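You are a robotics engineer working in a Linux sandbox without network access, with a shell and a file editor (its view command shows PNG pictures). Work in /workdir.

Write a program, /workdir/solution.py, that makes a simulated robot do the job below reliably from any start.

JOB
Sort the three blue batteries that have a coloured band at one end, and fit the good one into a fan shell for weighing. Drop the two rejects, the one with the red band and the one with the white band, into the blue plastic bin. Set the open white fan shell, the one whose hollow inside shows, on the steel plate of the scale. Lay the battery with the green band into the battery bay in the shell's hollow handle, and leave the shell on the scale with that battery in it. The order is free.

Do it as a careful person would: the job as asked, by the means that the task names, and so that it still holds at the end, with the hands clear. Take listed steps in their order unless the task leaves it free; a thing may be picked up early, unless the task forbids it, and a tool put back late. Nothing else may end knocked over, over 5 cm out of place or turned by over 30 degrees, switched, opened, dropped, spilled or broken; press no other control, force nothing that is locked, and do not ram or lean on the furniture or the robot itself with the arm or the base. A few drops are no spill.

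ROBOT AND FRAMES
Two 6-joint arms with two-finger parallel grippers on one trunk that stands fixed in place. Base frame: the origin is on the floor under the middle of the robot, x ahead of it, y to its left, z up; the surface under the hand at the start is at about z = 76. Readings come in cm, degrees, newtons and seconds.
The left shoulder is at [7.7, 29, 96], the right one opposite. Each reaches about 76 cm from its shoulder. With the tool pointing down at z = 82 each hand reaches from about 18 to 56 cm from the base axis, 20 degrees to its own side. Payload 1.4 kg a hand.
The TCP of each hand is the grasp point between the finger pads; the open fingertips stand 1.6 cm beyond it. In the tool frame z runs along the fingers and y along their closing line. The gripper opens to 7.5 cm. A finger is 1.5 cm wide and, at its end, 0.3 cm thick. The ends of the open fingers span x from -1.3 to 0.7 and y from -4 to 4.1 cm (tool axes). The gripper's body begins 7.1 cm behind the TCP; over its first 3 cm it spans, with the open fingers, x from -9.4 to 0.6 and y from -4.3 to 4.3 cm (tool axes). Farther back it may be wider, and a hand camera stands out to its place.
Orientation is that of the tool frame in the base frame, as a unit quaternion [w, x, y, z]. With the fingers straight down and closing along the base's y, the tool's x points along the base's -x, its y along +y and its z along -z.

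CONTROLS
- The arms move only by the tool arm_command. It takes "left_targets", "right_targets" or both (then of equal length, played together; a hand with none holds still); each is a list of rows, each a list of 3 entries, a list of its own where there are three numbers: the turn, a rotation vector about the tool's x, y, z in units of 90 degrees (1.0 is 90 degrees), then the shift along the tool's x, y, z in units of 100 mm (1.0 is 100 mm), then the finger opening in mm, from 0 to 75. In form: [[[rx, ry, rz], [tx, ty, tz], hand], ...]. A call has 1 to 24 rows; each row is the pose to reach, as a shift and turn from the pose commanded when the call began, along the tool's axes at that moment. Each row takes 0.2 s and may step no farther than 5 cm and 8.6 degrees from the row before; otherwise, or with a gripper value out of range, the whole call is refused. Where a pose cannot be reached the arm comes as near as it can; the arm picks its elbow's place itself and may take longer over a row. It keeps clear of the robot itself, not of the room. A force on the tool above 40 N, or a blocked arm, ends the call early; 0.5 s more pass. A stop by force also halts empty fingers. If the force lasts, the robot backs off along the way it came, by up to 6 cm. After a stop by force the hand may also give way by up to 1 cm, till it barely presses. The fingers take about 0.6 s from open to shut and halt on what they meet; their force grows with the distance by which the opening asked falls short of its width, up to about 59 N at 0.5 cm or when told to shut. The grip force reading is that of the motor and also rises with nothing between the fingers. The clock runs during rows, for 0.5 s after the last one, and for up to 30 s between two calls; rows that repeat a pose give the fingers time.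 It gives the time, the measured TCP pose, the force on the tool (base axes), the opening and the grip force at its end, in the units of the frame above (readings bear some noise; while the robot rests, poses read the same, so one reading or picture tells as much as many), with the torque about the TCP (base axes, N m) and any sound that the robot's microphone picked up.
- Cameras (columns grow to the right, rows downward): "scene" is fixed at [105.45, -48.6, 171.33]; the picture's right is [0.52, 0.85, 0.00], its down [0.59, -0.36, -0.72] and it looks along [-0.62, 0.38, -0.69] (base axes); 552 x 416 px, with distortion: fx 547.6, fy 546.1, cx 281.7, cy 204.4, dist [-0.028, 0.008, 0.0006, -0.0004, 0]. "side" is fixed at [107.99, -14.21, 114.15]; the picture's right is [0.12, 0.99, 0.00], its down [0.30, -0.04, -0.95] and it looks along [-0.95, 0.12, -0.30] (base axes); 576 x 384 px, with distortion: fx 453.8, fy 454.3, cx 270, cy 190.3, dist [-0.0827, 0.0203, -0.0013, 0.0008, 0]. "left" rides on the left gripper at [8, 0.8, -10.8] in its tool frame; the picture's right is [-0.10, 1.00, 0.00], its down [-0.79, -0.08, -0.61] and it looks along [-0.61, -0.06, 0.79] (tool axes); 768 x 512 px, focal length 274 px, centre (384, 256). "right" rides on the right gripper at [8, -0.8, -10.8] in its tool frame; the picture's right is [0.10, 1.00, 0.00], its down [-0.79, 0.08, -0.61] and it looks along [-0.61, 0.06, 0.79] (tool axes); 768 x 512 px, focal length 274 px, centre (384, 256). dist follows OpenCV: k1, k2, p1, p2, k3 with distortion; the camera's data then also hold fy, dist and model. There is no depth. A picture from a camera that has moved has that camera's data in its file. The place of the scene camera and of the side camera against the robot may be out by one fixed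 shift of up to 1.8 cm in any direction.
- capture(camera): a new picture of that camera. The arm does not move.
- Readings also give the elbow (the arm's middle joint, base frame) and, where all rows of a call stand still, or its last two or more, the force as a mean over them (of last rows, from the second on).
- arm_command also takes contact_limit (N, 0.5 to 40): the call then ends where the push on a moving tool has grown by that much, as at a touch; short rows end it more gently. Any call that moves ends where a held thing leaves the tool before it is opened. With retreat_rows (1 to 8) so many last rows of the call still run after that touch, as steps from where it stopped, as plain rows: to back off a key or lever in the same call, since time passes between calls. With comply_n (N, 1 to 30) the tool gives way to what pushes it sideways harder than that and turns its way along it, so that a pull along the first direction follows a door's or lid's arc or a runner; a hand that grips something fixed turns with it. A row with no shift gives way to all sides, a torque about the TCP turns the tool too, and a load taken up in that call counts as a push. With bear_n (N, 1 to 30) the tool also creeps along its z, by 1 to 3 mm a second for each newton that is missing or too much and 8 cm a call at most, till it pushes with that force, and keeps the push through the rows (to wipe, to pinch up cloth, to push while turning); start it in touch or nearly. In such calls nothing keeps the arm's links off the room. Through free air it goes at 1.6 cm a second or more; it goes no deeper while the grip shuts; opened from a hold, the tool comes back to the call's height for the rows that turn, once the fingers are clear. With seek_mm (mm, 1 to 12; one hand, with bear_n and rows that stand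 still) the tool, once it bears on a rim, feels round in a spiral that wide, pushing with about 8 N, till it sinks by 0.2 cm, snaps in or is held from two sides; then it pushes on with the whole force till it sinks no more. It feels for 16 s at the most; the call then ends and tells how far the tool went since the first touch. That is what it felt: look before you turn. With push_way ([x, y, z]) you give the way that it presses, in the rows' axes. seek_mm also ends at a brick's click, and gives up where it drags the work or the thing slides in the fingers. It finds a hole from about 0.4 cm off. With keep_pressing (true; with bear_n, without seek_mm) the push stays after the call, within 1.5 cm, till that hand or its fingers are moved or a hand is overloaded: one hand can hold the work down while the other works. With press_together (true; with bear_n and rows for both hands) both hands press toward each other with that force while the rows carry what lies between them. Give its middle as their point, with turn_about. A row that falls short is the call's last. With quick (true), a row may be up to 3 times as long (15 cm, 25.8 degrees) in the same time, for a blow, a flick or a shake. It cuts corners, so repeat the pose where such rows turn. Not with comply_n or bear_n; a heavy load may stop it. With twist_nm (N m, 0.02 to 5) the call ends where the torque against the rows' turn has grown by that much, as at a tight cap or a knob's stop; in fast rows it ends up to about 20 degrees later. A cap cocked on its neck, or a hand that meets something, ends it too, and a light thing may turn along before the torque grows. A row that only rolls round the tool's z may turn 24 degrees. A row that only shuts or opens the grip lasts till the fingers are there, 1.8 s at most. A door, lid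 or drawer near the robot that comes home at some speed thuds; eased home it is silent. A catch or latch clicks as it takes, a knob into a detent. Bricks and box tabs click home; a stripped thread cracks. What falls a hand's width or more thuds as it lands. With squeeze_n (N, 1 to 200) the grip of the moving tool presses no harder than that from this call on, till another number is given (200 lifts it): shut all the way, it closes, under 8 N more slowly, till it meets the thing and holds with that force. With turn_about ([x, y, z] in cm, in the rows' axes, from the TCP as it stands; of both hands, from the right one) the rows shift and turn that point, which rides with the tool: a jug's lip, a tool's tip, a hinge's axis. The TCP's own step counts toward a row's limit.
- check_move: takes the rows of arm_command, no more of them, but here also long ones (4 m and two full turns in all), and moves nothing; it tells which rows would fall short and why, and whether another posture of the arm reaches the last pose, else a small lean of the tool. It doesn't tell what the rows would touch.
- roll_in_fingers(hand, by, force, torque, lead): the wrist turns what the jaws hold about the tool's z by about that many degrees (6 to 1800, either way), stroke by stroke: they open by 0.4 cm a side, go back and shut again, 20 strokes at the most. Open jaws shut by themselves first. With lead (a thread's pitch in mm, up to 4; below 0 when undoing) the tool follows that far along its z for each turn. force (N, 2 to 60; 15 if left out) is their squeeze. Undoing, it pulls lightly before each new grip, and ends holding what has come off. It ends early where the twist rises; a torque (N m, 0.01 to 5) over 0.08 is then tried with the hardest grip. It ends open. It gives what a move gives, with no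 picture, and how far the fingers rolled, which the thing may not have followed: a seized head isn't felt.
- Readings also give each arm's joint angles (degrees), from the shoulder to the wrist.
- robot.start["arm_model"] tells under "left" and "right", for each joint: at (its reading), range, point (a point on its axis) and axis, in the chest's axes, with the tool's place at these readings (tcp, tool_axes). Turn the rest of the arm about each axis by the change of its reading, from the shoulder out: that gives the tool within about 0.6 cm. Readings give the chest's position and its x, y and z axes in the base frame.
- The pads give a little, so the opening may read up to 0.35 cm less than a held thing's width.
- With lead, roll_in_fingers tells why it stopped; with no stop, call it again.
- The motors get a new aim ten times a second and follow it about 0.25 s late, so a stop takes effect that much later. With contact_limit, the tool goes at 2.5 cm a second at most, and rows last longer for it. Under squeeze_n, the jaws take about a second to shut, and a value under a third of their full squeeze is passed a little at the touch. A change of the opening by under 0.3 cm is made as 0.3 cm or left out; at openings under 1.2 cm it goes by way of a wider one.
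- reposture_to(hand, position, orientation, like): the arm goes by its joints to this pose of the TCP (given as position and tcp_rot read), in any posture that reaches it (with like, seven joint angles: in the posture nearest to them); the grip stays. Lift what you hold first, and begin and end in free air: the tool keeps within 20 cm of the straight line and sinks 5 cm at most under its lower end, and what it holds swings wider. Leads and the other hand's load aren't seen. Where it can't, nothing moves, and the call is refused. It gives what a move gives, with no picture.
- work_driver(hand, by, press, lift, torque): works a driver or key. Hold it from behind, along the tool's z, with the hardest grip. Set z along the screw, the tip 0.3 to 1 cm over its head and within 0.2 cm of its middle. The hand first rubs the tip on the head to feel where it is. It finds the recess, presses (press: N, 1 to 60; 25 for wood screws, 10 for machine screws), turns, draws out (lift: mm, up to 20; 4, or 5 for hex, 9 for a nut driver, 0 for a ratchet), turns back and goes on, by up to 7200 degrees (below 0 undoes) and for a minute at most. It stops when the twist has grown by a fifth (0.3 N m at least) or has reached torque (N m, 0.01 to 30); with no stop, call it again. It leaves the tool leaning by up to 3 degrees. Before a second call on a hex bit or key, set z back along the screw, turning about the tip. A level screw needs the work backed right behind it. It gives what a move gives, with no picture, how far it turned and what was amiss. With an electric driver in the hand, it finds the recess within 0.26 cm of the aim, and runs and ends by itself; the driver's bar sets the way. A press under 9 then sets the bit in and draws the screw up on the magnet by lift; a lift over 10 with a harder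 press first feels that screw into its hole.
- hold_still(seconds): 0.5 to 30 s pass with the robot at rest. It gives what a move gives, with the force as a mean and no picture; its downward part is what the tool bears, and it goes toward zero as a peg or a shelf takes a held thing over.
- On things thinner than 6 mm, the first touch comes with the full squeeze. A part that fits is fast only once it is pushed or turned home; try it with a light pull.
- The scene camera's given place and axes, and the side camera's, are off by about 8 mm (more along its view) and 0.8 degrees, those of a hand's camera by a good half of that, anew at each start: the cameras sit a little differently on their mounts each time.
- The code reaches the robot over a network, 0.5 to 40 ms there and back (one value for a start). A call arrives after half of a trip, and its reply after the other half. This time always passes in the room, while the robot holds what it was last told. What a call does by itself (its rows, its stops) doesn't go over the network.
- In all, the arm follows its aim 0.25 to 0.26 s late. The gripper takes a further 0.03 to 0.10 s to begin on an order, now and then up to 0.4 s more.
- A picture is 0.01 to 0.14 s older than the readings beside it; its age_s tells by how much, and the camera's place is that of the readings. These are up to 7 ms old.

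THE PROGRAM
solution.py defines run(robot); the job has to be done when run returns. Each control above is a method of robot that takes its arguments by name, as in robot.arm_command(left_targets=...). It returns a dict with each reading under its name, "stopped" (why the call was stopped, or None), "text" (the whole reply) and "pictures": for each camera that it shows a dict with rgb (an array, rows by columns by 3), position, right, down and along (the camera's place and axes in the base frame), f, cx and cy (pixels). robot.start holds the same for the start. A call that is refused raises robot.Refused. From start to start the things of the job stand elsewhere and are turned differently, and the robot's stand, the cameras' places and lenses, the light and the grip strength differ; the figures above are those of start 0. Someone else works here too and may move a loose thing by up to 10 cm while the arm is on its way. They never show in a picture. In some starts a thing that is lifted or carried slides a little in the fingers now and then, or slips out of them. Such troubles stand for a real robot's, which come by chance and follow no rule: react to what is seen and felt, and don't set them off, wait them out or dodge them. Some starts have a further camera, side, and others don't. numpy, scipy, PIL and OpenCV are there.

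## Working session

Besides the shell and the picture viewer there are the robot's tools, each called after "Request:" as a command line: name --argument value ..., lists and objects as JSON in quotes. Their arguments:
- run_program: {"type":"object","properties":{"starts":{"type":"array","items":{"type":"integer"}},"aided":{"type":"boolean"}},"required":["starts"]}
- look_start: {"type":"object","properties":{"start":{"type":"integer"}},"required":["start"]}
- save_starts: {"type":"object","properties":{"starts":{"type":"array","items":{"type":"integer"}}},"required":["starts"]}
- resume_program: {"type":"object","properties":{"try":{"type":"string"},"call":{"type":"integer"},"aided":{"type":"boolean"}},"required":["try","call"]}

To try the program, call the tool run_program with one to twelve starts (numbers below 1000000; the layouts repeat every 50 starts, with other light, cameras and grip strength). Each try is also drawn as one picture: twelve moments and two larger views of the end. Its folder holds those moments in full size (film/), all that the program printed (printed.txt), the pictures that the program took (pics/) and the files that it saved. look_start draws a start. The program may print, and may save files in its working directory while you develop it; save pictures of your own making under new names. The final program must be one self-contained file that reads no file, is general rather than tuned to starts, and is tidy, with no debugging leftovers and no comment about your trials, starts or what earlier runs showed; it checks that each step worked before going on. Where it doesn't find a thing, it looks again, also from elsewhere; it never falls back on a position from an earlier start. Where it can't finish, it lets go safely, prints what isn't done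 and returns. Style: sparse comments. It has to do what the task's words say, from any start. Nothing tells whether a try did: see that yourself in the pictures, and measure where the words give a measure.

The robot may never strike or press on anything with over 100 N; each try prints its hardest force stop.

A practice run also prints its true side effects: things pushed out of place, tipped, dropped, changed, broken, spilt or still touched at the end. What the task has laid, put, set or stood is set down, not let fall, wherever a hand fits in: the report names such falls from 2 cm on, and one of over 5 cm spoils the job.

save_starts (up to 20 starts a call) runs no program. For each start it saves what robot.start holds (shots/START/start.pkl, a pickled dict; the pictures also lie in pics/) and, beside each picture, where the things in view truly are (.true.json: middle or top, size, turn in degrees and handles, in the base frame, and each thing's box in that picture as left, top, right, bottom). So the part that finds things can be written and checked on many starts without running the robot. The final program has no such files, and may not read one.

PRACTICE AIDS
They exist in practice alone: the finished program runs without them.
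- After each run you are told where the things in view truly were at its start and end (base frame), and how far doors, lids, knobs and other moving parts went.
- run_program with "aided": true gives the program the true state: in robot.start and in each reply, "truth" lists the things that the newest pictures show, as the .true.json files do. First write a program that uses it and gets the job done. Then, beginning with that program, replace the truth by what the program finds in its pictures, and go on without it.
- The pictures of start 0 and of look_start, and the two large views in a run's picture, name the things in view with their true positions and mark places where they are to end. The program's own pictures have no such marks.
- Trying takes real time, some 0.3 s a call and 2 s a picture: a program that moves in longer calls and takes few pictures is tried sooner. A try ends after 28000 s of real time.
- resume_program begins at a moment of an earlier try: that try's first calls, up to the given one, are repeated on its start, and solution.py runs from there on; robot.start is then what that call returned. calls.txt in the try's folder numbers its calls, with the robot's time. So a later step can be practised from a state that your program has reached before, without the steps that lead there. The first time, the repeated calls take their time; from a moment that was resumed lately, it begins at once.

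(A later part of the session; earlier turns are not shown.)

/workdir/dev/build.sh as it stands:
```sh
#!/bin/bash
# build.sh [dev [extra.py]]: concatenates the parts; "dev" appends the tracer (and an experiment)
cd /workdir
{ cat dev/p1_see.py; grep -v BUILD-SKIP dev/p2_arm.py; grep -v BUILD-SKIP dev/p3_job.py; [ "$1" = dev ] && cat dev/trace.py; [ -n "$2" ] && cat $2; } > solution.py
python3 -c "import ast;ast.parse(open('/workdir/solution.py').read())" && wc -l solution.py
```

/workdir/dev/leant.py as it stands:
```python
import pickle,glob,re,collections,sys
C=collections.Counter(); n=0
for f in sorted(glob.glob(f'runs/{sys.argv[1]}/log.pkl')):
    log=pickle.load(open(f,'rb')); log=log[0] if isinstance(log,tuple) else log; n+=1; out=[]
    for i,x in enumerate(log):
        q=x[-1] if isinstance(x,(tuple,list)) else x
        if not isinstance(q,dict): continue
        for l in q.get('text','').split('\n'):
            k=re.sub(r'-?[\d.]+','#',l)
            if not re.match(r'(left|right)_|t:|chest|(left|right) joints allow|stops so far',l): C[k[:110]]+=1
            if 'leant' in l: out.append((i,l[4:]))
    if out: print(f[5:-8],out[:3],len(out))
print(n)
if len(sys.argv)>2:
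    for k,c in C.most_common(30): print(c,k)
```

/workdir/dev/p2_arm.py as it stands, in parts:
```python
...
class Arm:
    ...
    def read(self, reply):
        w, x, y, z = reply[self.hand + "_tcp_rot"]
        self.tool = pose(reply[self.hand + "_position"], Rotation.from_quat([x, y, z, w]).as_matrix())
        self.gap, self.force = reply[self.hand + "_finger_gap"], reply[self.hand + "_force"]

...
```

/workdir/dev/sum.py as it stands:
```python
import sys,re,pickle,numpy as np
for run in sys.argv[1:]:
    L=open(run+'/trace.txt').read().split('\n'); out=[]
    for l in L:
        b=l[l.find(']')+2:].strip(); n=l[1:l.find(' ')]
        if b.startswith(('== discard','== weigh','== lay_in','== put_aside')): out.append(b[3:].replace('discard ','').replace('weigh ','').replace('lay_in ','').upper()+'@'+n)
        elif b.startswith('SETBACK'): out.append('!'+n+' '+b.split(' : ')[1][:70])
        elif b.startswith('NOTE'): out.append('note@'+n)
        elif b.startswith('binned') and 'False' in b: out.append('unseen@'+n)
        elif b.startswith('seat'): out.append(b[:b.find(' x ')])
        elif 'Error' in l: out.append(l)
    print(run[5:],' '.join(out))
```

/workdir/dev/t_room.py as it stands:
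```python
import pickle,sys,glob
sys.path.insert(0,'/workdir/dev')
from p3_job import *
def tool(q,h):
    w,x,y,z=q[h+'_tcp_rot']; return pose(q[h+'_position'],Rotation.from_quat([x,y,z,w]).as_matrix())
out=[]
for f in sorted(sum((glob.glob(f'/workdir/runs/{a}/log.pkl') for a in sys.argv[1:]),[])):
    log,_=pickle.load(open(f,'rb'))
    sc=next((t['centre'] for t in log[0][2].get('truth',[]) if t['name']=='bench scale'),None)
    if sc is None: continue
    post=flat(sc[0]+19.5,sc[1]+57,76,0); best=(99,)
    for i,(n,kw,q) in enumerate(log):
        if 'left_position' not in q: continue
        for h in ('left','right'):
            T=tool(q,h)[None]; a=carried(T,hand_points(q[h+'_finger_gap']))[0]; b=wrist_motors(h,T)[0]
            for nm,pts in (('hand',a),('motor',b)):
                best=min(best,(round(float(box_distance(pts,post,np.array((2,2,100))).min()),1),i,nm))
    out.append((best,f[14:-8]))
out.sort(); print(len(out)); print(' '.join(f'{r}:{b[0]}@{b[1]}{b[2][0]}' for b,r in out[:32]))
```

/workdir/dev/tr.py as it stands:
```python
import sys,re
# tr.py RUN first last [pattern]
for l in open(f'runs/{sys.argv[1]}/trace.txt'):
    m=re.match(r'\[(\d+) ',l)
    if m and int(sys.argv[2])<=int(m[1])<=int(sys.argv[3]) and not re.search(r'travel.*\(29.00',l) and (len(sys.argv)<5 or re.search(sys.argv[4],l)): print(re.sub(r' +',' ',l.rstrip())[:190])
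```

Request:
run_program --starts '[115,112,165,171,156,161,182,176,180,188]' --aided true

```text
start 115: the program ran to its end; ended at 249 s after 159 calls; force stops 0; side effects: none; picture: runs/028_start115/film.png
truly, at the start (base frame, cm): red-ringed battery middle [39.7, 15.3, 76.9], turned 45.0 degrees; parts bin middle [44.6, 32.0, 79.3], turned -158.0 degrees; white-ringed battery middle [22.2, 15.7, 76.9], turned 132.0 degrees; fan shell middle [53.5, -2.4, 77.3], turned 80.0 degrees; bench scale pan top [37.8, -22.0, 77.8], turned -90.0 degrees; green-ringed battery middle [39.7, 4.8, 76.9], turned -150.0 degrees; battery bay top [52.8, -2.9, 76.2], turned 80.0 degrees; battery lead middle [30.5, -2.0, 76.2]; battery lead middle [45.9, 21.6, 80.2]; bench scale middle [36.0, -22.0, 76.9], turned -90.0 degrees; bench scale tare button middle [27.4, -27.5, 77.9], slid to -0.0 (shut 0.0, open 0.2); battery lead middle [13.8, 23.7, 71.7]; fan wheel middle [54.2, 4.6, 77.2], turned to 0.0 degrees (shut 0.0, open 360.0)
truly, at the end (base frame, cm): red-ringed battery middle [46.0, 35.4, 77.3], turned -84.0 degrees; parts bin middle [44.6, 32.0, 79.3], turned -158.0 degrees; white-ringed battery middle [44.9, 30.7, 77.4], turned -61.0 degrees; fan shell middle [38.0, -21.9, 79.1], turned 98.0 degrees; bench scale pan top [37.8, -22.0, 77.8], turned -90.0 degrees; green-ringed battery middle [37.5, -22.5, 78.9], turned -78.0 degrees; battery bay top [37.5, -22.7, 78.0], turned 98.0 degrees; bench scale tare button middle [27.4, -27.5, 77.9], slid to -0.0 (shut 0.0, open 0.2); coiled-lead battery middle [36.1, -49.0, 77.3], turned 0.0 degrees; coiled-lead battery middle [34.6, -51.1, 77.3], turned 180.0 degrees; battery lead middle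 [33.2, -22.8, 80.5]; coiled-lead battery middle [33.7, -53.1, 77.3], turned 0.0 degrees; small carton middle [33.5, -55.5, 79.8], turned -88.0 degrees; coiled-lead battery middle [35.8, -55.2, 77.3], turned 180.0 degrees; coiled-lead battery middle [34.9, -57.2, 77.3], turned 0.0 degrees; battery lead middle [45.4, 26.6, 79.3]
truly, parts that move: bench scale tare button slides from 0 (shut) to 2 (open) mm: -0 at the start, -0 to -0 on the way, -0 at the end; fan wheel turns from 0 (shut) to 360 (open) degrees: 0 at the start, 0 to 0.3 on the way, 0.3 at the end
setback: the green-banded battery hangs at the very tips of the fingers

start 112: the program ran to its end; ended at 279 s after 153 calls; force stops 0; side effects: none; picture: runs/028_start112/film.png
truly, at the start (base frame, cm): red-ringed battery middle [26.9, 21.8, 76.9], turned -132.0 degrees; parts bin middle [45.3, 30.9, 79.3], turned 178.0 degrees; white-ringed battery middle [37.9, 0.8, 76.9], turned 98.0 degrees; fan shell middle [50.8, 8.5, 77.3], turned -39.0 degrees; bench scale pan top [37.8, -22.0, 77.8], turned -90.0 degrees; green-ringed battery middle [45.7, -6.2, 76.9], turned 174.0 degrees; battery bay top [50.6, 9.4, 76.2], turned -39.0 degrees; battery lead middle [34.9, 13.3, 76.2]; red-ringed battery plug middle [23.2, 13.5, 76.2], turned 71.0 degrees; battery lead middle [34.3, -6.2, 76.2]; battery lead middle [19.2, 12.1, 76.0]; bench scale middle [36.0, -22.0, 76.9], turned -90.0 degrees; bench scale tare button middle [27.4, -27.5, 77.9], slid to -0.0 (shut 0.0, open 0.2); fan wheel middle [56.5, 4.6, 77.2], turned to 0.0 degrees (shut 0.0, open 360.0)
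truly, at the end (base frame, cm): red-ringed battery middle [45.3, 28.7, 78.9], turned 28.0 degrees; parts bin middle [45.3, 30.9, 79.3], turned 178.0 degrees; white-ringed battery middle [45.2, 34.1, 77.3], turned 133.0 degrees; fan shell middle [37.8, -22.0, 79.1], turned 98.0 degrees; bench scale pan top [37.8, -22.0, 77.8], turned -90.0 degrees; green-ringed battery middle [37.6, -22.5, 78.9], turned -83.0 degrees; battery bay top [37.4, -22.7, 78.0], turned 98.0 degrees; battery lead middle [40.2, 39.2, 84.3]; bench scale tare button middle [27.4, -27.5, 77.9], slid to -0.0 (shut 0.0, open 0.2); coiled-lead battery middle [36.1, -49.0, 77.3], turned 0.0 degrees; coiled-lead battery middle [34.6, -51.1, 77.3], turned 180.0 degrees; coiled-lead battery middle [33.7, -53.1, 77.3], turned 0.0 degrees; small carton middle [33.5, -55.5, 79.8], turned -88.0 degrees; coiled-lead battery middle [35.8, -55.2, 77.3], turned 180.0 degrees; bench scale middle [36.0, -22.0, 76.9], turned -90.0 degrees; coiled-lead battery middle [34.9, -57.2, 77.3], turned 0.0 degrees
truly, parts that move: bench scale tare button slides from 0 (shut) to 2 (open) mm: -0 at the start, -0 to -0 on the way, -0 at the end; fan wheel turns from 0 (shut) to 360 (open) degrees: 0 at the start, -1.5 to 0 on the way, -1.3 at the end
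setback: the right arm stopped: stopped in row 3 (right hand): the held thing left the tool; the commanded pose is now the measured one
setback: the fan shell is not where it was

start 165: the program ran to its end; ended at 218 s after 124 calls; force stops 0; side effects: none; picture: runs/028_start165/film.png
truly, at the start (base frame, cm): red-ringed battery middle [39.7, 15.3, 76.9], turned 45.0 degrees; parts bin middle [44.6, 32.0, 79.3], turned -158.0 degrees; white-ringed battery middle [22.2, 15.7, 76.9], turned 132.0 degrees; fan shell middle [53.5, -2.4, 77.3], turned 80.0 degrees; bench scale pan top [37.8, -22.0, 77.8], turned -90.0 degrees; green-ringed battery middle [39.7, 4.8, 76.9], turned -150.0 degrees; battery bay top [52.8, -2.9, 76.2], turned 80.0 degrees; battery lead middle [30.5, -2.0, 76.2]; battery lead middle [45.9, 21.6, 80.2]; bench scale middle [36.0, -22.0, 76.9], turned -90.0 degrees; bench scale tare button middle [27.4, -27.5, 77.9], slid to -0.0 (shut 0.0, open 0.2); battery lead middle [13.8, 23.7, 71.7]; fan wheel middle [54.2, 4.6, 77.2], turned to 0.0 degrees (shut 0.0, open 360.0)
truly, at the end (base frame, cm): red-ringed battery middle [45.4, 31.8, 77.3], turned -120.0 degrees; parts bin middle [44.6, 32.0, 79.3], turned -158.0 degrees; white-ringed battery middle [44.0, 34.9, 77.3], turned 70.0 degrees; fan shell middle [38.0, -22.0, 79.1], turned 100.0 degrees; bench scale pan top [37.8, -22.0, 77.8], turned -90.0 degrees; green-ringed battery middle [37.8, -22.6, 78.9], turned -80.0 degrees; battery bay top [37.6, -22.8, 78.0], turned 100.0 degrees; battery lead middle [47.2, 41.6, 84.3]; bench scale tare button middle [27.4, -27.5, 77.9], slid to -0.0 (shut 0.0, open 0.2); coiled-lead battery middle [36.1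, -49.0, 77.3], turned 0.0 degrees; battery lead middle [33.3, -22.8, 80.8]; coiled-lead battery middle [34.6, -51.1, 77.3], turned 180.0 degrees; coiled-lead battery middle [33.7, -53.1, 77.3], turned 0.0 degrees; small carton middle [33.5, -55.5, 79.8], turned -88.0 degrees; battery lead middle [45.1, 26.1, 81.0]; coiled-lead battery middle [35.8, -55.2, 77.3], turned 180.0 degrees
truly, parts that move: bench scale tare button slides from 0 (shut) to 2 (open) mm: -0 at the start, -0 to -0 on the way, -0 at the end; fan wheel turns from 0 (shut) to 360 (open) degrees: 0 at the start, 0 to 0 on the way, 0 at the end

start 171: the program ran to its end; ended at 180 s after 120 calls; force stops 0; side effects: none; picture: runs/028_start171/film.png
truly, at the start (base frame, cm): red-ringed battery middle [39.5, 24.9, 76.9], turned 59.0 degrees; parts bin middle [55.3, 28.4, 79.3], turned -85.0 degrees; white-ringed battery middle [33.8, 13.8, 76.9], turned 58.0 degrees; fan shell middle [54.5, 12.0, 77.3], turned 26.0 degrees; bench scale pan top [42.8, -17.0, 77.8], turned -90.0 degrees; green-ringed battery middle [40.5, 4.9, 76.9], turned 79.0 degrees; battery bay top [53.6, 12.2, 76.2], turned 26.0 degrees; battery lead middle [37.5, 25.6, 77.5]; battery lead middle [41.4, 16.3, 76.2]; bench scale tare button middle [32.4, -22.5, 77.9], slid to -0.0 (shut 0.0, open 0.2); bench scale middle [41.0, -17.0, 76.9], turned -90.0 degrees; battery lead middle [45.3, 35.8, 76.2]; fan wheel middle [60.5, 15.5, 77.2], turned to 0.0 degrees (shut 0.0, open 360.0)
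truly, at the end (base frame, cm): red-ringed battery middle [55.1, 25.8, 77.3], turned 12.0 degrees; parts bin middle [55.3, 28.4, 79.3], turned -85.0 degrees; white-ringed battery middle [53.9, 29.8, 77.7], turned -44.0 degrees; fan shell middle [43.4, -17.8, 79.1], turned -60.0 degrees; bench scale pan top [42.8, -17.0, 77.8], turned -90.0 degrees; green-ringed battery middle [43.3, -17.1, 79.0], turned 119.0 degrees; battery bay top [43.5, -16.9, 78.0], turned -60.0 degrees; coiled-lead battery middle [39.6, -46.1, 77.3], turned 180.0 degrees; coiled-lead battery middle [41.1, -44.0, 77.3], turned 0.0 degrees; coiled-lead battery middle [38.7, -48.1, 77.3], turned 0.0 degrees; small carton middle [38.5, -50.5, 79.8], turned -88.0 degrees; bench scale tare button middle [32.4, -22.5, 77.9], slid to -0.0 (shut 0.0, open 0.2); coiled-lead battery middle [40.8, -50.2, 77.3], turned 180.0 degrees; coiled-lead battery middle [39.9, -52.2, 77.3], turned 0.0 degrees; coiled-lead battery middle [38.4, -54.3, 77.3], turned 180.0 degrees; fan wheel middle [47.3, -23.6, 79.0], turned to 0.3 degrees (shut 0.0, open 360.0)
truly, parts that move: bench scale tare button slides from 0 (shut) to 2 (open) mm: -0 at the start, -0 to -0 on the way, -0 at the end; fan wheel turns from 0 (shut) to 360 (open) degrees: 0 at the start, 0 to 0.3 on the way, 0.3 at the end

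start 156: the program ran to its end; ended at 238 s after 118 calls; force stops 0; side effects: none; picture: runs/028_start156/film.png
truly, at the start (base frame, cm): red-ringed battery middle [37.2, 4.4, 76.9], turned -15.0 degrees; parts bin middle [46.0, 29.5, 79.3], turned -141.0 degrees; white-ringed battery middle [28.8, -6.4, 76.9], turned -146.0 degrees; fan shell middle [50.3, 3.3, 77.3], turned 120.0 degrees; bench scale pan top [37.8, -22.0, 77.8], turned -90.0 degrees; green-ringed battery middle [38.3, -5.6, 76.9], turned 117.0 degrees; battery bay top [50.2, 2.5, 76.2], turned 120.0 degrees; battery lead middle [33.6, -4.8, 76.5]; white-ringed battery plug middle [21.8, -15.3, 76.2], turned 55.0 degrees; battery lead middle [32.3, 4.0, 76.9]; battery lead middle [18.9, -14.6, 75.9]; bench scale middle [36.0, -22.0, 76.9], turned -90.0 degrees; bench scale tare button middle [27.4, -27.5, 77.9], slid to -0.0 (shut 0.0, open 0.2); fan wheel middle [46.4, 9.1, 77.2], turned to -0.0 degrees (shut 0.0, open 360.0)
truly, at the end (base frame, cm): red-ringed battery middle [47.2, 29.5, 77.3], turned -80.0 degrees; parts bin middle [45.8, 29.4, 79.3], turned -141.0 degrees; white-ringed battery middle [44.7, 27.1, 79.0], turned -68.0 degrees; fan shell middle [37.6, -22.1, 79.1], turned 98.0 degrees; bench scale pan top [37.8, -22.0, 77.8], turned -90.0 degrees; green-ringed battery middle [37.4, -23.0, 78.9], turned -80.0 degrees; battery bay top [37.2, -22.9, 78.0], turned 98.0 degrees; battery lead middle [41.4, -33.6, 79.4]; bench scale tare button middle [27.4, -27.5, 77.9], slid to -0.0 (shut 0.0, open 0.2); coiled-lead battery middle [36.1, -49.0, 77.3], turned 0.0 degrees; battery lead middle [38.3, 27.8, 80.2]; coiled-lead battery middle [34.6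, -51.1, 77.3], turned 180.0 degrees; coiled-lead battery middle [33.7, -53.1, 77.3], turned 0.0 degrees; small carton middle [33.5, -55.5, 79.8], turned -88.0 degrees; coiled-lead battery middle [35.8, -55.2, 77.3], turned 180.0 degrees; coiled-lead battery middle [34.9, -57.2, 77.3], turned 0.0 degrees
truly, parts that move: bench scale tare button slides from 0 (shut) to 2 (open) mm: -0 at the start, -0 to -0 on the way, -0 at the end; fan wheel turns from 0 (shut) to 360 (open) degrees: -0 at the start, -0.1 to 0.2 on the way, 0.2 at the end

start 161: the program ran to its end; ended at 177 s after 116 calls; force stops 0; side effects: none; picture: runs/028_start161/film.png
truly, at the start (base frame, cm): red-ringed battery middle [45.5, 12.2, 76.9], turned 83.0 degrees; parts bin middle [43.4, 31.3, 79.3], turned 60.0 degrees; white-ringed battery middle [29.2, 19.2, 76.9], turned -100.0 degrees; fan shell middle [53.5, -2.4, 77.3], turned 80.0 degrees; bench scale pan top [37.8, -22.0, 77.8], turned -90.0 degrees; green-ringed battery middle [38.7, -0.2, 76.9], turned 67.0 degrees; battery bay top [52.8, -2.9, 76.2], turned 80.0 degrees; battery lead middle [28.2, 6.4, 76.2]; battery lead middle [39.6, 11.1, 76.4]; battery lead middle [41.0, 22.2, 77.1]; bench scale middle [36.0, -22.0, 76.9], turned -90.0 degrees; bench scale tare button middle [27.4, -27.5, 77.9], slid to -0.0 (shut 0.0, open 0.2); fan wheel middle [54.2, 4.6, 77.2], turned to 0.0 degrees (shut 0.0, open 360.0)
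truly, at the end (base frame, cm): red-ringed battery middle [40.6, 30.3, 77.3], turned -31.0 degrees; parts bin middle [43.4, 31.3, 79.3], turned 60.0 degrees; white-ringed battery middle [43.5, 33.0, 77.3], turned -72.0 degrees; fan shell middle [37.8, -21.9, 79.1], turned 100.0 degrees; bench scale pan top [37.8, -22.0, 77.8], turned -90.0 degrees; green-ringed battery middle [37.2, -22.9, 78.9], turned -81.0 degrees; battery bay top [37.4, -22.7, 78.0], turned 100.0 degrees; coiled-lead battery middle [36.1, -49.0, 77.3], turned 0.0 degrees; bench scale tare button middle [27.4, -27.5, 77.9], slid to -0.0 (shut 0.0, open 0.2); coiled-lead battery middle [34.6, -51.1, 77.3], turned 180.0 degrees; battery lead middle [42.2, -33.0, 78.6]; coiled-lead battery middle [33.7, -53.1, 77.3], turned 0.0 degrees; small carton middle [33.5, -55.5, 79.8], turned -88.0 degrees; coiled-lead battery middle [35.8, -55.2, 77.3], turned 180.0 degrees; coiled-lead battery middle [34.9, -57.2, 77.3], turned 0.0 degrees; battery lead middle [49.8, 30.5, 80.7]
truly, parts that move: bench scale tare button slides from 0 (shut) to 2 (open) mm: -0 at the start, -0 to -0 on the way, -0 at the end; fan wheel turns from 0 (shut) to 360 (open) degrees: 0 at the start, -0.1 to 0 on the way, -0 at the end

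start 182: the program ran to its end; ended at 251 s after 118 calls; force stops 0; side effects: none; picture: runs/028_start182/film.png
truly, at the start (base frame, cm): red-ringed battery middle [36.3, 4.6, 76.9], turned -56.0 degrees; parts bin middle [46.7, 29.8, 79.3], turned 39.0 degrees; white-ringed battery middle [28.9, -0.8, 76.9], turned 156.0 degrees; fan shell middle [50.8, 5.3, 77.3], turned 138.0 degrees; bench scale pan top [37.8, -22.0, 77.8], turned -90.0 degrees; green-ringed battery middle [40.7, -9.4, 76.9], turned 149.0 degrees; battery bay top [50.9, 4.5, 76.2], turned 138.0 degrees; battery lead middle [30.7, -4.2, 77.0]; bench scale middle [36.0, -22.0, 76.9], turned -90.0 degrees; bench scale tare button middle [27.4, -27.5, 77.9], slid to -0.0 (shut 0.0, open 0.2); fan wheel middle [45.2, 9.6, 77.2], turned to 0.0 degrees (shut 0.0, open 360.0); battery lead middle [16.8, 3.3, 74.7]; white-ringed battery plug middle [17.5, 0.1, 72.9], turned -10.0 degrees; battery lead middle [43.8, -5.3, 76.2]
truly, at the end (base frame, cm): red-ringed battery middle [48.0, 29.7, 77.3], turned -79.0 degrees; parts bin middle [46.5, 29.6, 79.3], turned 36.0 degrees; white-ringed battery middle [46.2, 27.3, 77.3], turned 96.0 degrees; fan shell middle [37.6, -22.1, 79.1], turned 98.0 degrees; bench scale pan top [37.8, -22.0, 77.8], turned -90.0 degrees; green-ringed battery middle [37.3, -22.7, 78.9], turned -80.0 degrees; battery bay top [37.2, -22.8, 78.0], turned 98.0 degrees; battery lead middle [39.2, -34.1, 79.6]; battery lead middle [45.9, 37.8, 81.6]; bench scale tare button middle [27.4, -27.5, 77.9], slid to -0.0 (shut 0.0, open 0.2); coiled-lead battery middle [36.1, -49.0, 77.3], turned 0.0 degrees; coiled-lead battery middle [34.7, -51.0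, 77.3], turned 180.0 degrees; coiled-lead battery middle [33.8, -53.1, 77.3], turned 0.0 degrees; small carton middle [33.5, -55.5, 79.8], turned -88.0 degrees; coiled-lead battery middle [35.8, -55.2, 77.3], turned 180.0 degrees; coiled-lead battery middle [35.0, -57.2, 77.3], turned 0.0 degrees
truly, parts that move: bench scale tare button slides from 0 (shut) to 2 (open) mm: -0 at the start, -0 to -0 on the way, -0 at the end; fan wheel turns from 0 (shut) to 360 (open) degrees: 0 at the start, -0.1 to 0.1 on the way, 0.1 at the end
setback: a lead lies across the white-banded battery

start 176: the program ran to its end; ended at 201 s after 141 calls; force stops 0; side effects: none; picture: runs/028_start176/film.png
truly, at the start (base frame, cm): red-ringed battery middle [39.7, 12.5, 76.9], turned 153.0 degrees; parts bin middle [54.5, 14.3, 79.3], turned -100.0 degrees; white-ringed battery middle [38.8, -1.3, 76.9], turned 91.0 degrees; fan shell middle [60.0, -4.3, 77.3], turned 89.0 degrees; bench scale pan top [42.8, -27.0, 77.8], turned -90.0 degrees; green-ringed battery middle [36.8, -9.7, 76.9], turned -166.0 degrees; battery bay top [59.5, -5.0, 76.2], turned 89.0 degrees; battery lead middle [26.1, -13.7, 76.1]; bench scale tare button middle [32.4, -32.5, 77.9], slid to -0.0 (shut 0.0, open 0.2); bench scale middle [41.0, -27.0, 76.9], turned -90.0 degrees; battery lead middle [35.6, 10.6, 77.5]; battery lead middle [28.3, 17.4, 76.2]; fan wheel middle [59.6, 2.7, 77.2], turned to 0.0 degrees (shut 0.0, open 360.0)
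truly, at the end (base frame, cm): red-ringed battery middle [52.9, 14.7, 77.3], turned 135.0 degrees; parts bin middle [54.5, 14.3, 79.3], turned -100.0 degrees; white-ringed battery middle [55.8, 17.0, 77.3], turned 145.0 degrees; fan shell middle [43.0, -27.2, 79.1], turned 100.0 degrees; bench scale pan top [42.8, -27.0, 77.8], turned -90.0 degrees; green-ringed battery middle [42.6, -28.0, 78.9], turned -76.0 degrees; battery bay top [42.6, -28.0, 78.0], turned 100.0 degrees; bench scale tare button middle [32.4, -32.5, 77.9], slid to -0.0 (shut 0.0, open 0.2); battery lead middle [46.6, -38.7, 78.3]; bench scale middle [41.0, -27.0, 76.9], turned -90.0 degrees; coiled-lead battery middle [41.1, -54.0, 77.3], turned 0.0 degrees; coiled-lead battery middle [39.6, -56.1, 77.3], turned 180.0 degrees; coiled-lead battery middle [38.7, -58.1, 77.3], turned 0.0 degrees; fan wheel middle [41.3, -20.4, 79.0], turned to -0.4 degrees (shut 0.0, open 360.0); small carton middle [38.5, -60.5, 79.8], turned -88.0 degrees; battery lead middle [47.0, 20.9, 82.7]
truly, parts that move: bench scale tare button slides from 0 (shut) to 2 (open) mm: -0 at the start, -0 to -0 on the way, -0 at the end; fan wheel turns from 0 (shut) to 360 (open) degrees: 0 at the start, -0.6 to 0 on the way, -0.4 at the end
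setback: the right arm stopped: stopped in row 3 (right hand): the held thing left the tool; the commanded pose is now the measured one

start 180: the program ran to its end; ended at 188 s after 137 calls; force stops 0; side effects: none; picture: runs/028_start180/film.png
truly, at the start (base frame, cm): red-ringed battery middle [33.6, 6.9, 76.9], turned 65.0 degrees; parts bin middle [49.3, 19.7, 79.3], turned -25.0 degrees; white-ringed battery middle [25.4, -1.0, 76.9], turned 115.0 degrees; fan shell middle [50.4, -4.2, 77.3], turned 173.0 degrees; bench scale pan top [37.8, -22.0, 77.8], turned -90.0 degrees; green-ringed battery middle [36.8, -8.1, 76.9], turned -64.0 degrees; battery bay top [51.0, -4.8, 76.2], turned 173.0 degrees; bench scale tare button middle [27.4, -27.5, 77.9], slid to -0.0 (shut 0.0, open 0.2); bench scale middle [36.0, -22.0, 76.9], turned -90.0 degrees; battery lead middle [18.9, 10.2, 75.4]; battery lead middle [43.0, -17.8, 76.2]; battery lead middle [38.1, 18.4, 76.2]; white-ringed battery plug middle [17.6, 7.5, 73.1], turned -48.0 degrees; fan wheel middle [43.4, -3.9, 77.2], turned to 0.0 degrees (shut 0.0, open 360.0); coiled-lead battery middle [33.7, -53.1, 77.3], turned 0.0 degrees; small carton middle [33.5, -55.5, 79.8], turned -88.0 degrees
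truly, at the end (base frame, cm): red-ringed battery middle [49.4, 18.6, 77.3], turned 62.0 degrees; parts bin middle [49.3, 19.7, 79.3], turned -25.0 degrees; white-ringed battery middle [46.9, 18.7, 77.3], turned 68.0 degrees; fan shell middle [36.8, -21.1, 79.1], turned -56.0 degrees; bench scale pan top [37.3, -21.0, 77.8], turned -84.0 degrees; green-ringed battery middle [36.9, -20.4, 78.9], turned 121.0 degrees; battery bay top [36.9, -20.2, 78.0], turned -56.0 degrees; bench scale tare button middle [27.5, -27.6, 77.9], slid to -0.0 (shut 0.0, open 0.2); coiled-lead battery middle [36.1, -49.0, 77.3], turned 0.0 degrees; coiled-lead battery middle [34.6, -51.1, 77.3], turned 180.0 degrees; coiled-lead battery middle [33.7, -53.1, 77.3], turned 0.0 degrees; small carton middle [33.5, -55.5, 79.8], turned -88.0 degrees; fan wheel middle [41.2, -26.6, 79.0], turned to -0.1 degrees (shut 0.0, open 360.0); coiled-lead battery middle [35.8, -55.2, 77.3], turned 180.0 degrees; battery lead middle [48.3, 27.4, 82.7]; coiled-lead battery middle [34.9, -57.2, 77.3], turned 0.0 degrees
truly, parts that move: bench scale tare button slides from 0 (shut) to 2 (open) mm: -0 at the start, -0 to -0 on the way, -0 at the end; fan wheel turns from 0 (shut) to 360 (open) degrees: 0 at the start, -0.1 to 0.2 on the way, -0.1 at the end
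the lead is caught under the scale

start 188: the program ran to its end; ended at 221 s after 116 calls; force stops 0; side effects: none; picture: runs/028_start188/film.png
truly, at the start (base frame, cm): red-ringed battery middle [30.7, 12.1, 76.9], turned -65.0 degrees; parts bin middle [45.4, 23.9, 79.4], turned 133.0 degrees; white-ringed battery middle [25.5, 3.0, 76.9], turned 98.0 degrees; fan shell middle [45.3, 2.0, 77.3], turned -105.0 degrees; bench scale pan top [37.8, -27.0, 77.8], turned -90.0 degrees; green-ringed battery middle [27.9, -10.4, 76.9], turned -178.0 degrees; battery bay top [46.0, 2.5, 76.2], turned -105.0 degrees; white-ringed battery plug middle [20.6, 13.2, 76.2], turned -63.0 degrees; battery lead middle [22.6, 15.5, 76.2]; green-ringed battery plug middle [21.9, -15.5, 76.5], turned -53.0 degrees; bench scale middle [36.0, -27.0, 76.9], turned -90.0 degrees; battery lead middle [36.6, 1.2, 76.2]; fan wheel middle [44.1, -4.9, 77.2], turned to 0.0 degrees (shut 0.0, open 360.0); battery lead middle [16.7, -11.9, 75.2]; bench scale tare button middle [27.4, -32.5, 77.9], slid to -0.0 (shut 0.0, open 0.2)
truly, at the end (base frame, cm): red-ringed battery middle [45.2, 24.0, 77.4], turned -72.0 degrees; parts bin middle [45.4, 23.4, 79.4], turned 131.0 degrees; white-ringed battery middle [41.7, 22.8, 77.4], turned 72.0 degrees; fan shell middle [38.1, -27.2, 79.1], turned 98.0 degrees; bench scale pan top [37.8, -27.0, 77.8], turned -90.0 degrees; green-ringed battery middle [37.9, -27.9, 78.9], turned -80.0 degrees; battery bay top [37.7, -27.9, 78.0], turned 98.0 degrees; bench scale tare button middle [27.4, -32.5, 77.9], slid to -0.0 (shut 0.0, open 0.2); battery lead middle [40.3, -38.3, 78.0]; bench scale middle [36.0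, -27.0, 76.9], turned -90.0 degrees; battery lead middle [47.6, 32.1, 81.4]; coiled-lead battery middle [36.1, -54.0, 77.3], turned 0.0 degrees; coiled-lead battery middle [34.6, -56.1, 77.3], turned 180.0 degrees; fan wheel middle [36.5, -20.4, 79.0], turned to 0.1 degrees (shut 0.0, open 360.0); coiled-lead battery middle [33.7, -58.1, 77.3], turned 0.0 degrees; small carton middle [33.5, -60.5, 79.8], turned -88.0 degrees
truly, parts that move: fan wheel turns from 0 (shut) to 360 (open) degrees: 0 at the start, 0 to 0.1 on the way, 0.1 at the end; bench scale tare button slides from 0 (shut) to 2 (open) mm: -0 at the start, -0 to -0 on the way, -0 at the end
setback: a lead lies across the green-banded battery
```

```bash
cd /workdir; export OMP_NUM_THREADS=1; python3 dev/leant.py '028*'; python3 dev/t_room.py '028*'; for d in runs/028*; do echo $(grep -h '^\[0 .*post' $d/trace.txt | cut -c8-) $(grep cpu $d/trace.txt| sed 's/.*cpu/cpu/' | cut -c1-8) $(grep -h borne $d/trace.txt | head -2 | sed 's/.*borne//; s/trail.*//'); done; python3 dev/sum.py runs/028_start115 runs/028_start112 runs/028_start176 | cut -c1-400; n=$(grep -m1 'very tips' runs/028_start115/trace.txt | sed 's/^\[\([0-9]*\).*/\1/'); python3 dev/tr.py 028_start115 $((n-9)) $n | cut -c1-170
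```

```text
10
10
028_start156:1.9@56m 028_start161:2.0@18m 028_start182:3.4@30h 028_start115:3.6@24m 028_start165:3.8@24m 028_start112:4.2@21m 028_start171:4.4@19h 028_start188:5.5@55h 028_start180:7.0@45h 028_start176:7.4@26h
post (56.00 33.00 76.00 y0.0) true [55.5 35. ] cpu 95.9 [0.68, 0.27, 0.11] [0.19, -0.11, 0.2]
post (55.00 35.00 76.00 y0.0) true [55.5 35. ] cpu 84.8 [1.0, 0.29, 0.78] [0.57, 0.09, 0.57]
post (55.00 36.00 76.00 y0.0) true [55.5 35. ] cpu 109. [0.79, 0.09, 0.19] [0.19, -0.05, -0.12]
post (57.00 34.00 76.00 y0.0) true [55.5 35. ] cpu 44.4 [0.31, 0.15, 0.03] [0.64, 0.17, 0.6]
post (56.00 34.00 76.00 y0.0) true [55.5 35. ] cpu 81.9 [0.92, 0.06, 0.64] [0.86, 0.26, 1.11]
post (60.00 40.00 76.00 y0.0) true [60.5 40. ] cpu 45.8 [0.55, -0.2, 0.09] [0.15, -0.03, -0.18]
post (61.00 29.00 76.00 y0.0) true [60.5 30. ] cpu 43.5 [0.37, -0.17, 0.02] [0.11, -0.16, 0.12]
post (56.00 34.00 76.00 y0.0) true [55.5 35. ] cpu 35.2 [0.6, -0.24, 0.03] [0.05, -0.06, -0.18]
post (56.00 33.00 76.00 y0.0) true [55.5 35. ] cpu 103. [1.33, -0.15, -0.1] [0.08, 0.01, 0.79]
post (55.00 29.00 76.00 y0.0) true [55.5 30. ] cpu 91.6 [0.39, 0.01, 0.14] [0.24, -0.05, 0.26]
028_start115 RED@0 WHITE@28 SHELL@65 GREEN@92 !112 the green-banded battery hangs at the very tips of the fingers PUT_ASIDE@113 GREEN@124 seat True [-0.13, -0.02, 0.09] unseen@159
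028_start112 RED@0 WHITE@32 SHELL@61 !74 the right arm stopped: stopped in row 3 (right hand): the held thing l PUT_ASIDE@75 SHELL@86 !92 the fan shell is not where it was SHELL@96 GREEN@127 seat True [-0.23, 0.25, -0.07] unseen@153
028_start176 RED@0 WHITE@30 SHELL@59 !71 the right arm stopped: stopped in row 3 (right hand): the held thing l SHELL@75 GREEN@108 seat True [0.16, -0.0, 0.26] unseen@141
[104 195s] move (39.10 4.74 78.52 y-148.2) err [0.05, 0.04, 0.18] trail [0.27, 0.0, 0.66] F [4.4, 5.4, -0.7]
[105 195s] sight green (39.73 5.09 77.51 y-148.3) sh 1.00 su 0.98 tilt [-1.4, 2.3] tool-in [0.66, -0.04, 1.19] TRUE [39.7, 4.8, 76.9] y-150.0 t0
[107 197s] move (39.16 4.74 78.49 y-148.3) err [0.13, 0.14, 0.45] trail [0.19, -0.13, -0.01] F [-3.0, -3.1, -0.9]
[108 197s] sight green (39.75 5.11 77.45 y-148.3) sh 1.00 su 0.98 tilt [-1.5, 2.4] tool-in [0.51, -0.04, 1.49] TRUE [39.7, 4.8, 76.9] y-150.0 t0
[109 199s] grip 0 gap 1.7
[111 201s] move (39.30 4.89 82.45 y-148.2) err [0.13, 0.18, 0.37] trail [0.32, 0.02, 0.91] F [-1.2, -0.1, -0.1]
[112 201s] hold green [-0.25, -0.09, 1.61] x-axis [0.98, 0.0, -0.18] z [-0.18, -0.0, -0.98] gap 1.7 fit [0.63, 0.97] TRUE [39.9, 4.9, 80.7] y-150.0 t0
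[112 201s] SETBACK in lay_in : the green-banded battery hangs at the very tips of the fingers
[112 201s] == recover
```

```bash
cd /workdir; dev/build.sh; python3 - <<'EOF'
import ast,re,collections
s=open('solution.py').read(); t=ast.parse(s)
names=collections.Counter(re.findall(r'[A-Za-z_]\w*',s))
defs=[n.name for n in ast.walk(t) if isinstance(n,(ast.FunctionDef,ast.ClassDef))]+[x.id for n in t.body if isinstance(n,ast.Assign) for tg in n.targets for x in ast.walk(tg) if isinstance(x,ast.Name)]
print('unused:',[d for d in defs if names[d]<2])
for f in ast.walk(t):
    if isinstance(f,ast.FunctionDef):
        st={x.id for x in ast.walk(f) if isinstance(x,ast.Name) and isinstance(x.ctx,ast.Store)}|{a.arg for a in f.args.args}
        ld={x.id for x in ast.walk(f) if isinstance(x,ast.Name) and isinstance(x.ctx,ast.Load)}
        u=st-ld-{'_','self'}
        if u: print(f.name,u)
print('keys:',[k for k in ('greenness','darkness','blueness','greyness','brightness','guess') if names[k]<2])
EOF
awk 'length>120{print FILENAME":"FNR": "$0}' dev/p1_see.py dev/p2_arm.py dev/p3_job.py | sed 's/dev\///'
```

```text
1324 solution.py
unused: []
finger_edges {'frame'}
seated {'shown'}
keys: []
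p1_see.py:277: BIN_CORNERS = np.vstack([rounded_box(15.9, 12.4, 1, 6.6), rounded_box(15.9, 12.4, 1, 5.9), rounded_box(14, 10.4, 0.6, 0)])
p1_see.py:342:         x, self.shown, self.support = fit_edges(view, kind, place, spread, 2.5 if kind in ("scale", "bin") else 0.9, start)
p1_see.py:370:     return (seen.sum() >= 4 and view.sample(view.masks["grey" if colour == "white" else colour], band[seen]).mean() > 0.3
p1_see.py:378:     lead = (view.sample(view.greyness, pixels) > 0.7) & (view.sample(view.brightness, pixels) < 0.3) & view.visible(pixels)
p1_see.py:393:         band = plan.map(view.masks["grey"] & (view.brightness > 0.2) if in_bin and colour == "white" else view.masks[colour])
p1_see.py:417:     rim, _, inward = np.vstack([along_line(line) for line in (RIM_WIRE_SIDE, COVER_EDGE, RIM_PLAIN_SIDE)]).transpose(1, 0, 2)
p1_see.py:427:         contrast = np.clip(np.max([beside(offset) for offset in (-0.3, -0.1, 0.1)], axis=0) - beside(0.6), -0.1, 0.2).mean(axis=1)
p1_see.py:428:         guesses += [frames[i] for i in {gaussian_filter1d(merit, 1, mode="wrap").argmax() for merit in (score, contrast)}]
p1_see.py:446:     score = plan.under(colour, cells, yaws, inside).mean(axis=2) + 0.6 * plan.under(mat, cells, yaws, margin).mean(axis=2)
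p2_arm.py:73:     return np.vstack([on_finger(block((-0.45, 0.6), (0, 0.25), (FINGERTIP, FINGERTIP), 2), gap, side) for side in (-1, 1)])
p2_arm.py:78:     sections = [block((np.interp(z, (-7.1, 1.6), (-8.4, -0.45)), 0.6), (0, np.interp(z, FINGER[:5, 2], FINGER[:5, 1])), (z, z), 1.5)
p2_arm.py:144:             path += [pose(a[:3, 3] + k * shift, a[:3, :3] @ turn(*k * rotation)) for k in np.arange(1, count + 1) / count]
p2_arm.py:148:             rows = [[list(turn_between(self.command, frame) / 90), list(apply(inverse(self.command), frame[:3, 3]) / 10),
p3_job.py:125:         return [guess for guess in found if not (name == "white" and "shell" in self.done and self.over("shell", guess, 4))]
p3_job.py:197:             seen = max(filter(None, (seen, self.fit(view, name, guesses, **limits))), key=lambda s: s.merit, default=None)
p3_job.py:199:             nearby = [self.things[name] @ flat(x, y, 0, yaw) for x, y, yaw in product((-2, 0, 2), (-2.4, -1.2, 0, 1.2, 2.4), (-12, 0, 12))]
p3_job.py:255:             room = np.minimum(*(self.clearance(arm.cloud(backed(tools[batch], back), points), ignore) for back in (0, 5)))
p3_job.py:303:         return self.cheapest(arm, points, tools, goals.costs + strain(arm, tools) + tilted(tools), (name, *goals.on), limit)
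p3_job.py:476:         watch = lambda: Sighting(View(self.robot.capture(camera="scene")["pictures"]["scene"]), "scale", self.things["scale"])
p3_job.py:528:         uprights = np.array([flat(x - back, y, TABLE + 19, yaw_of(arm.tool) + 180) @ pose(axes=DOWN) for back in (0, 3, 6)])
p3_job.py:581:         tools = np.array([backed(self.things["shell"] @ pose(BAY, turn(x=side) @ turn(y=lean) @ turn(z=flip) @ DOWN), HOVER)
```

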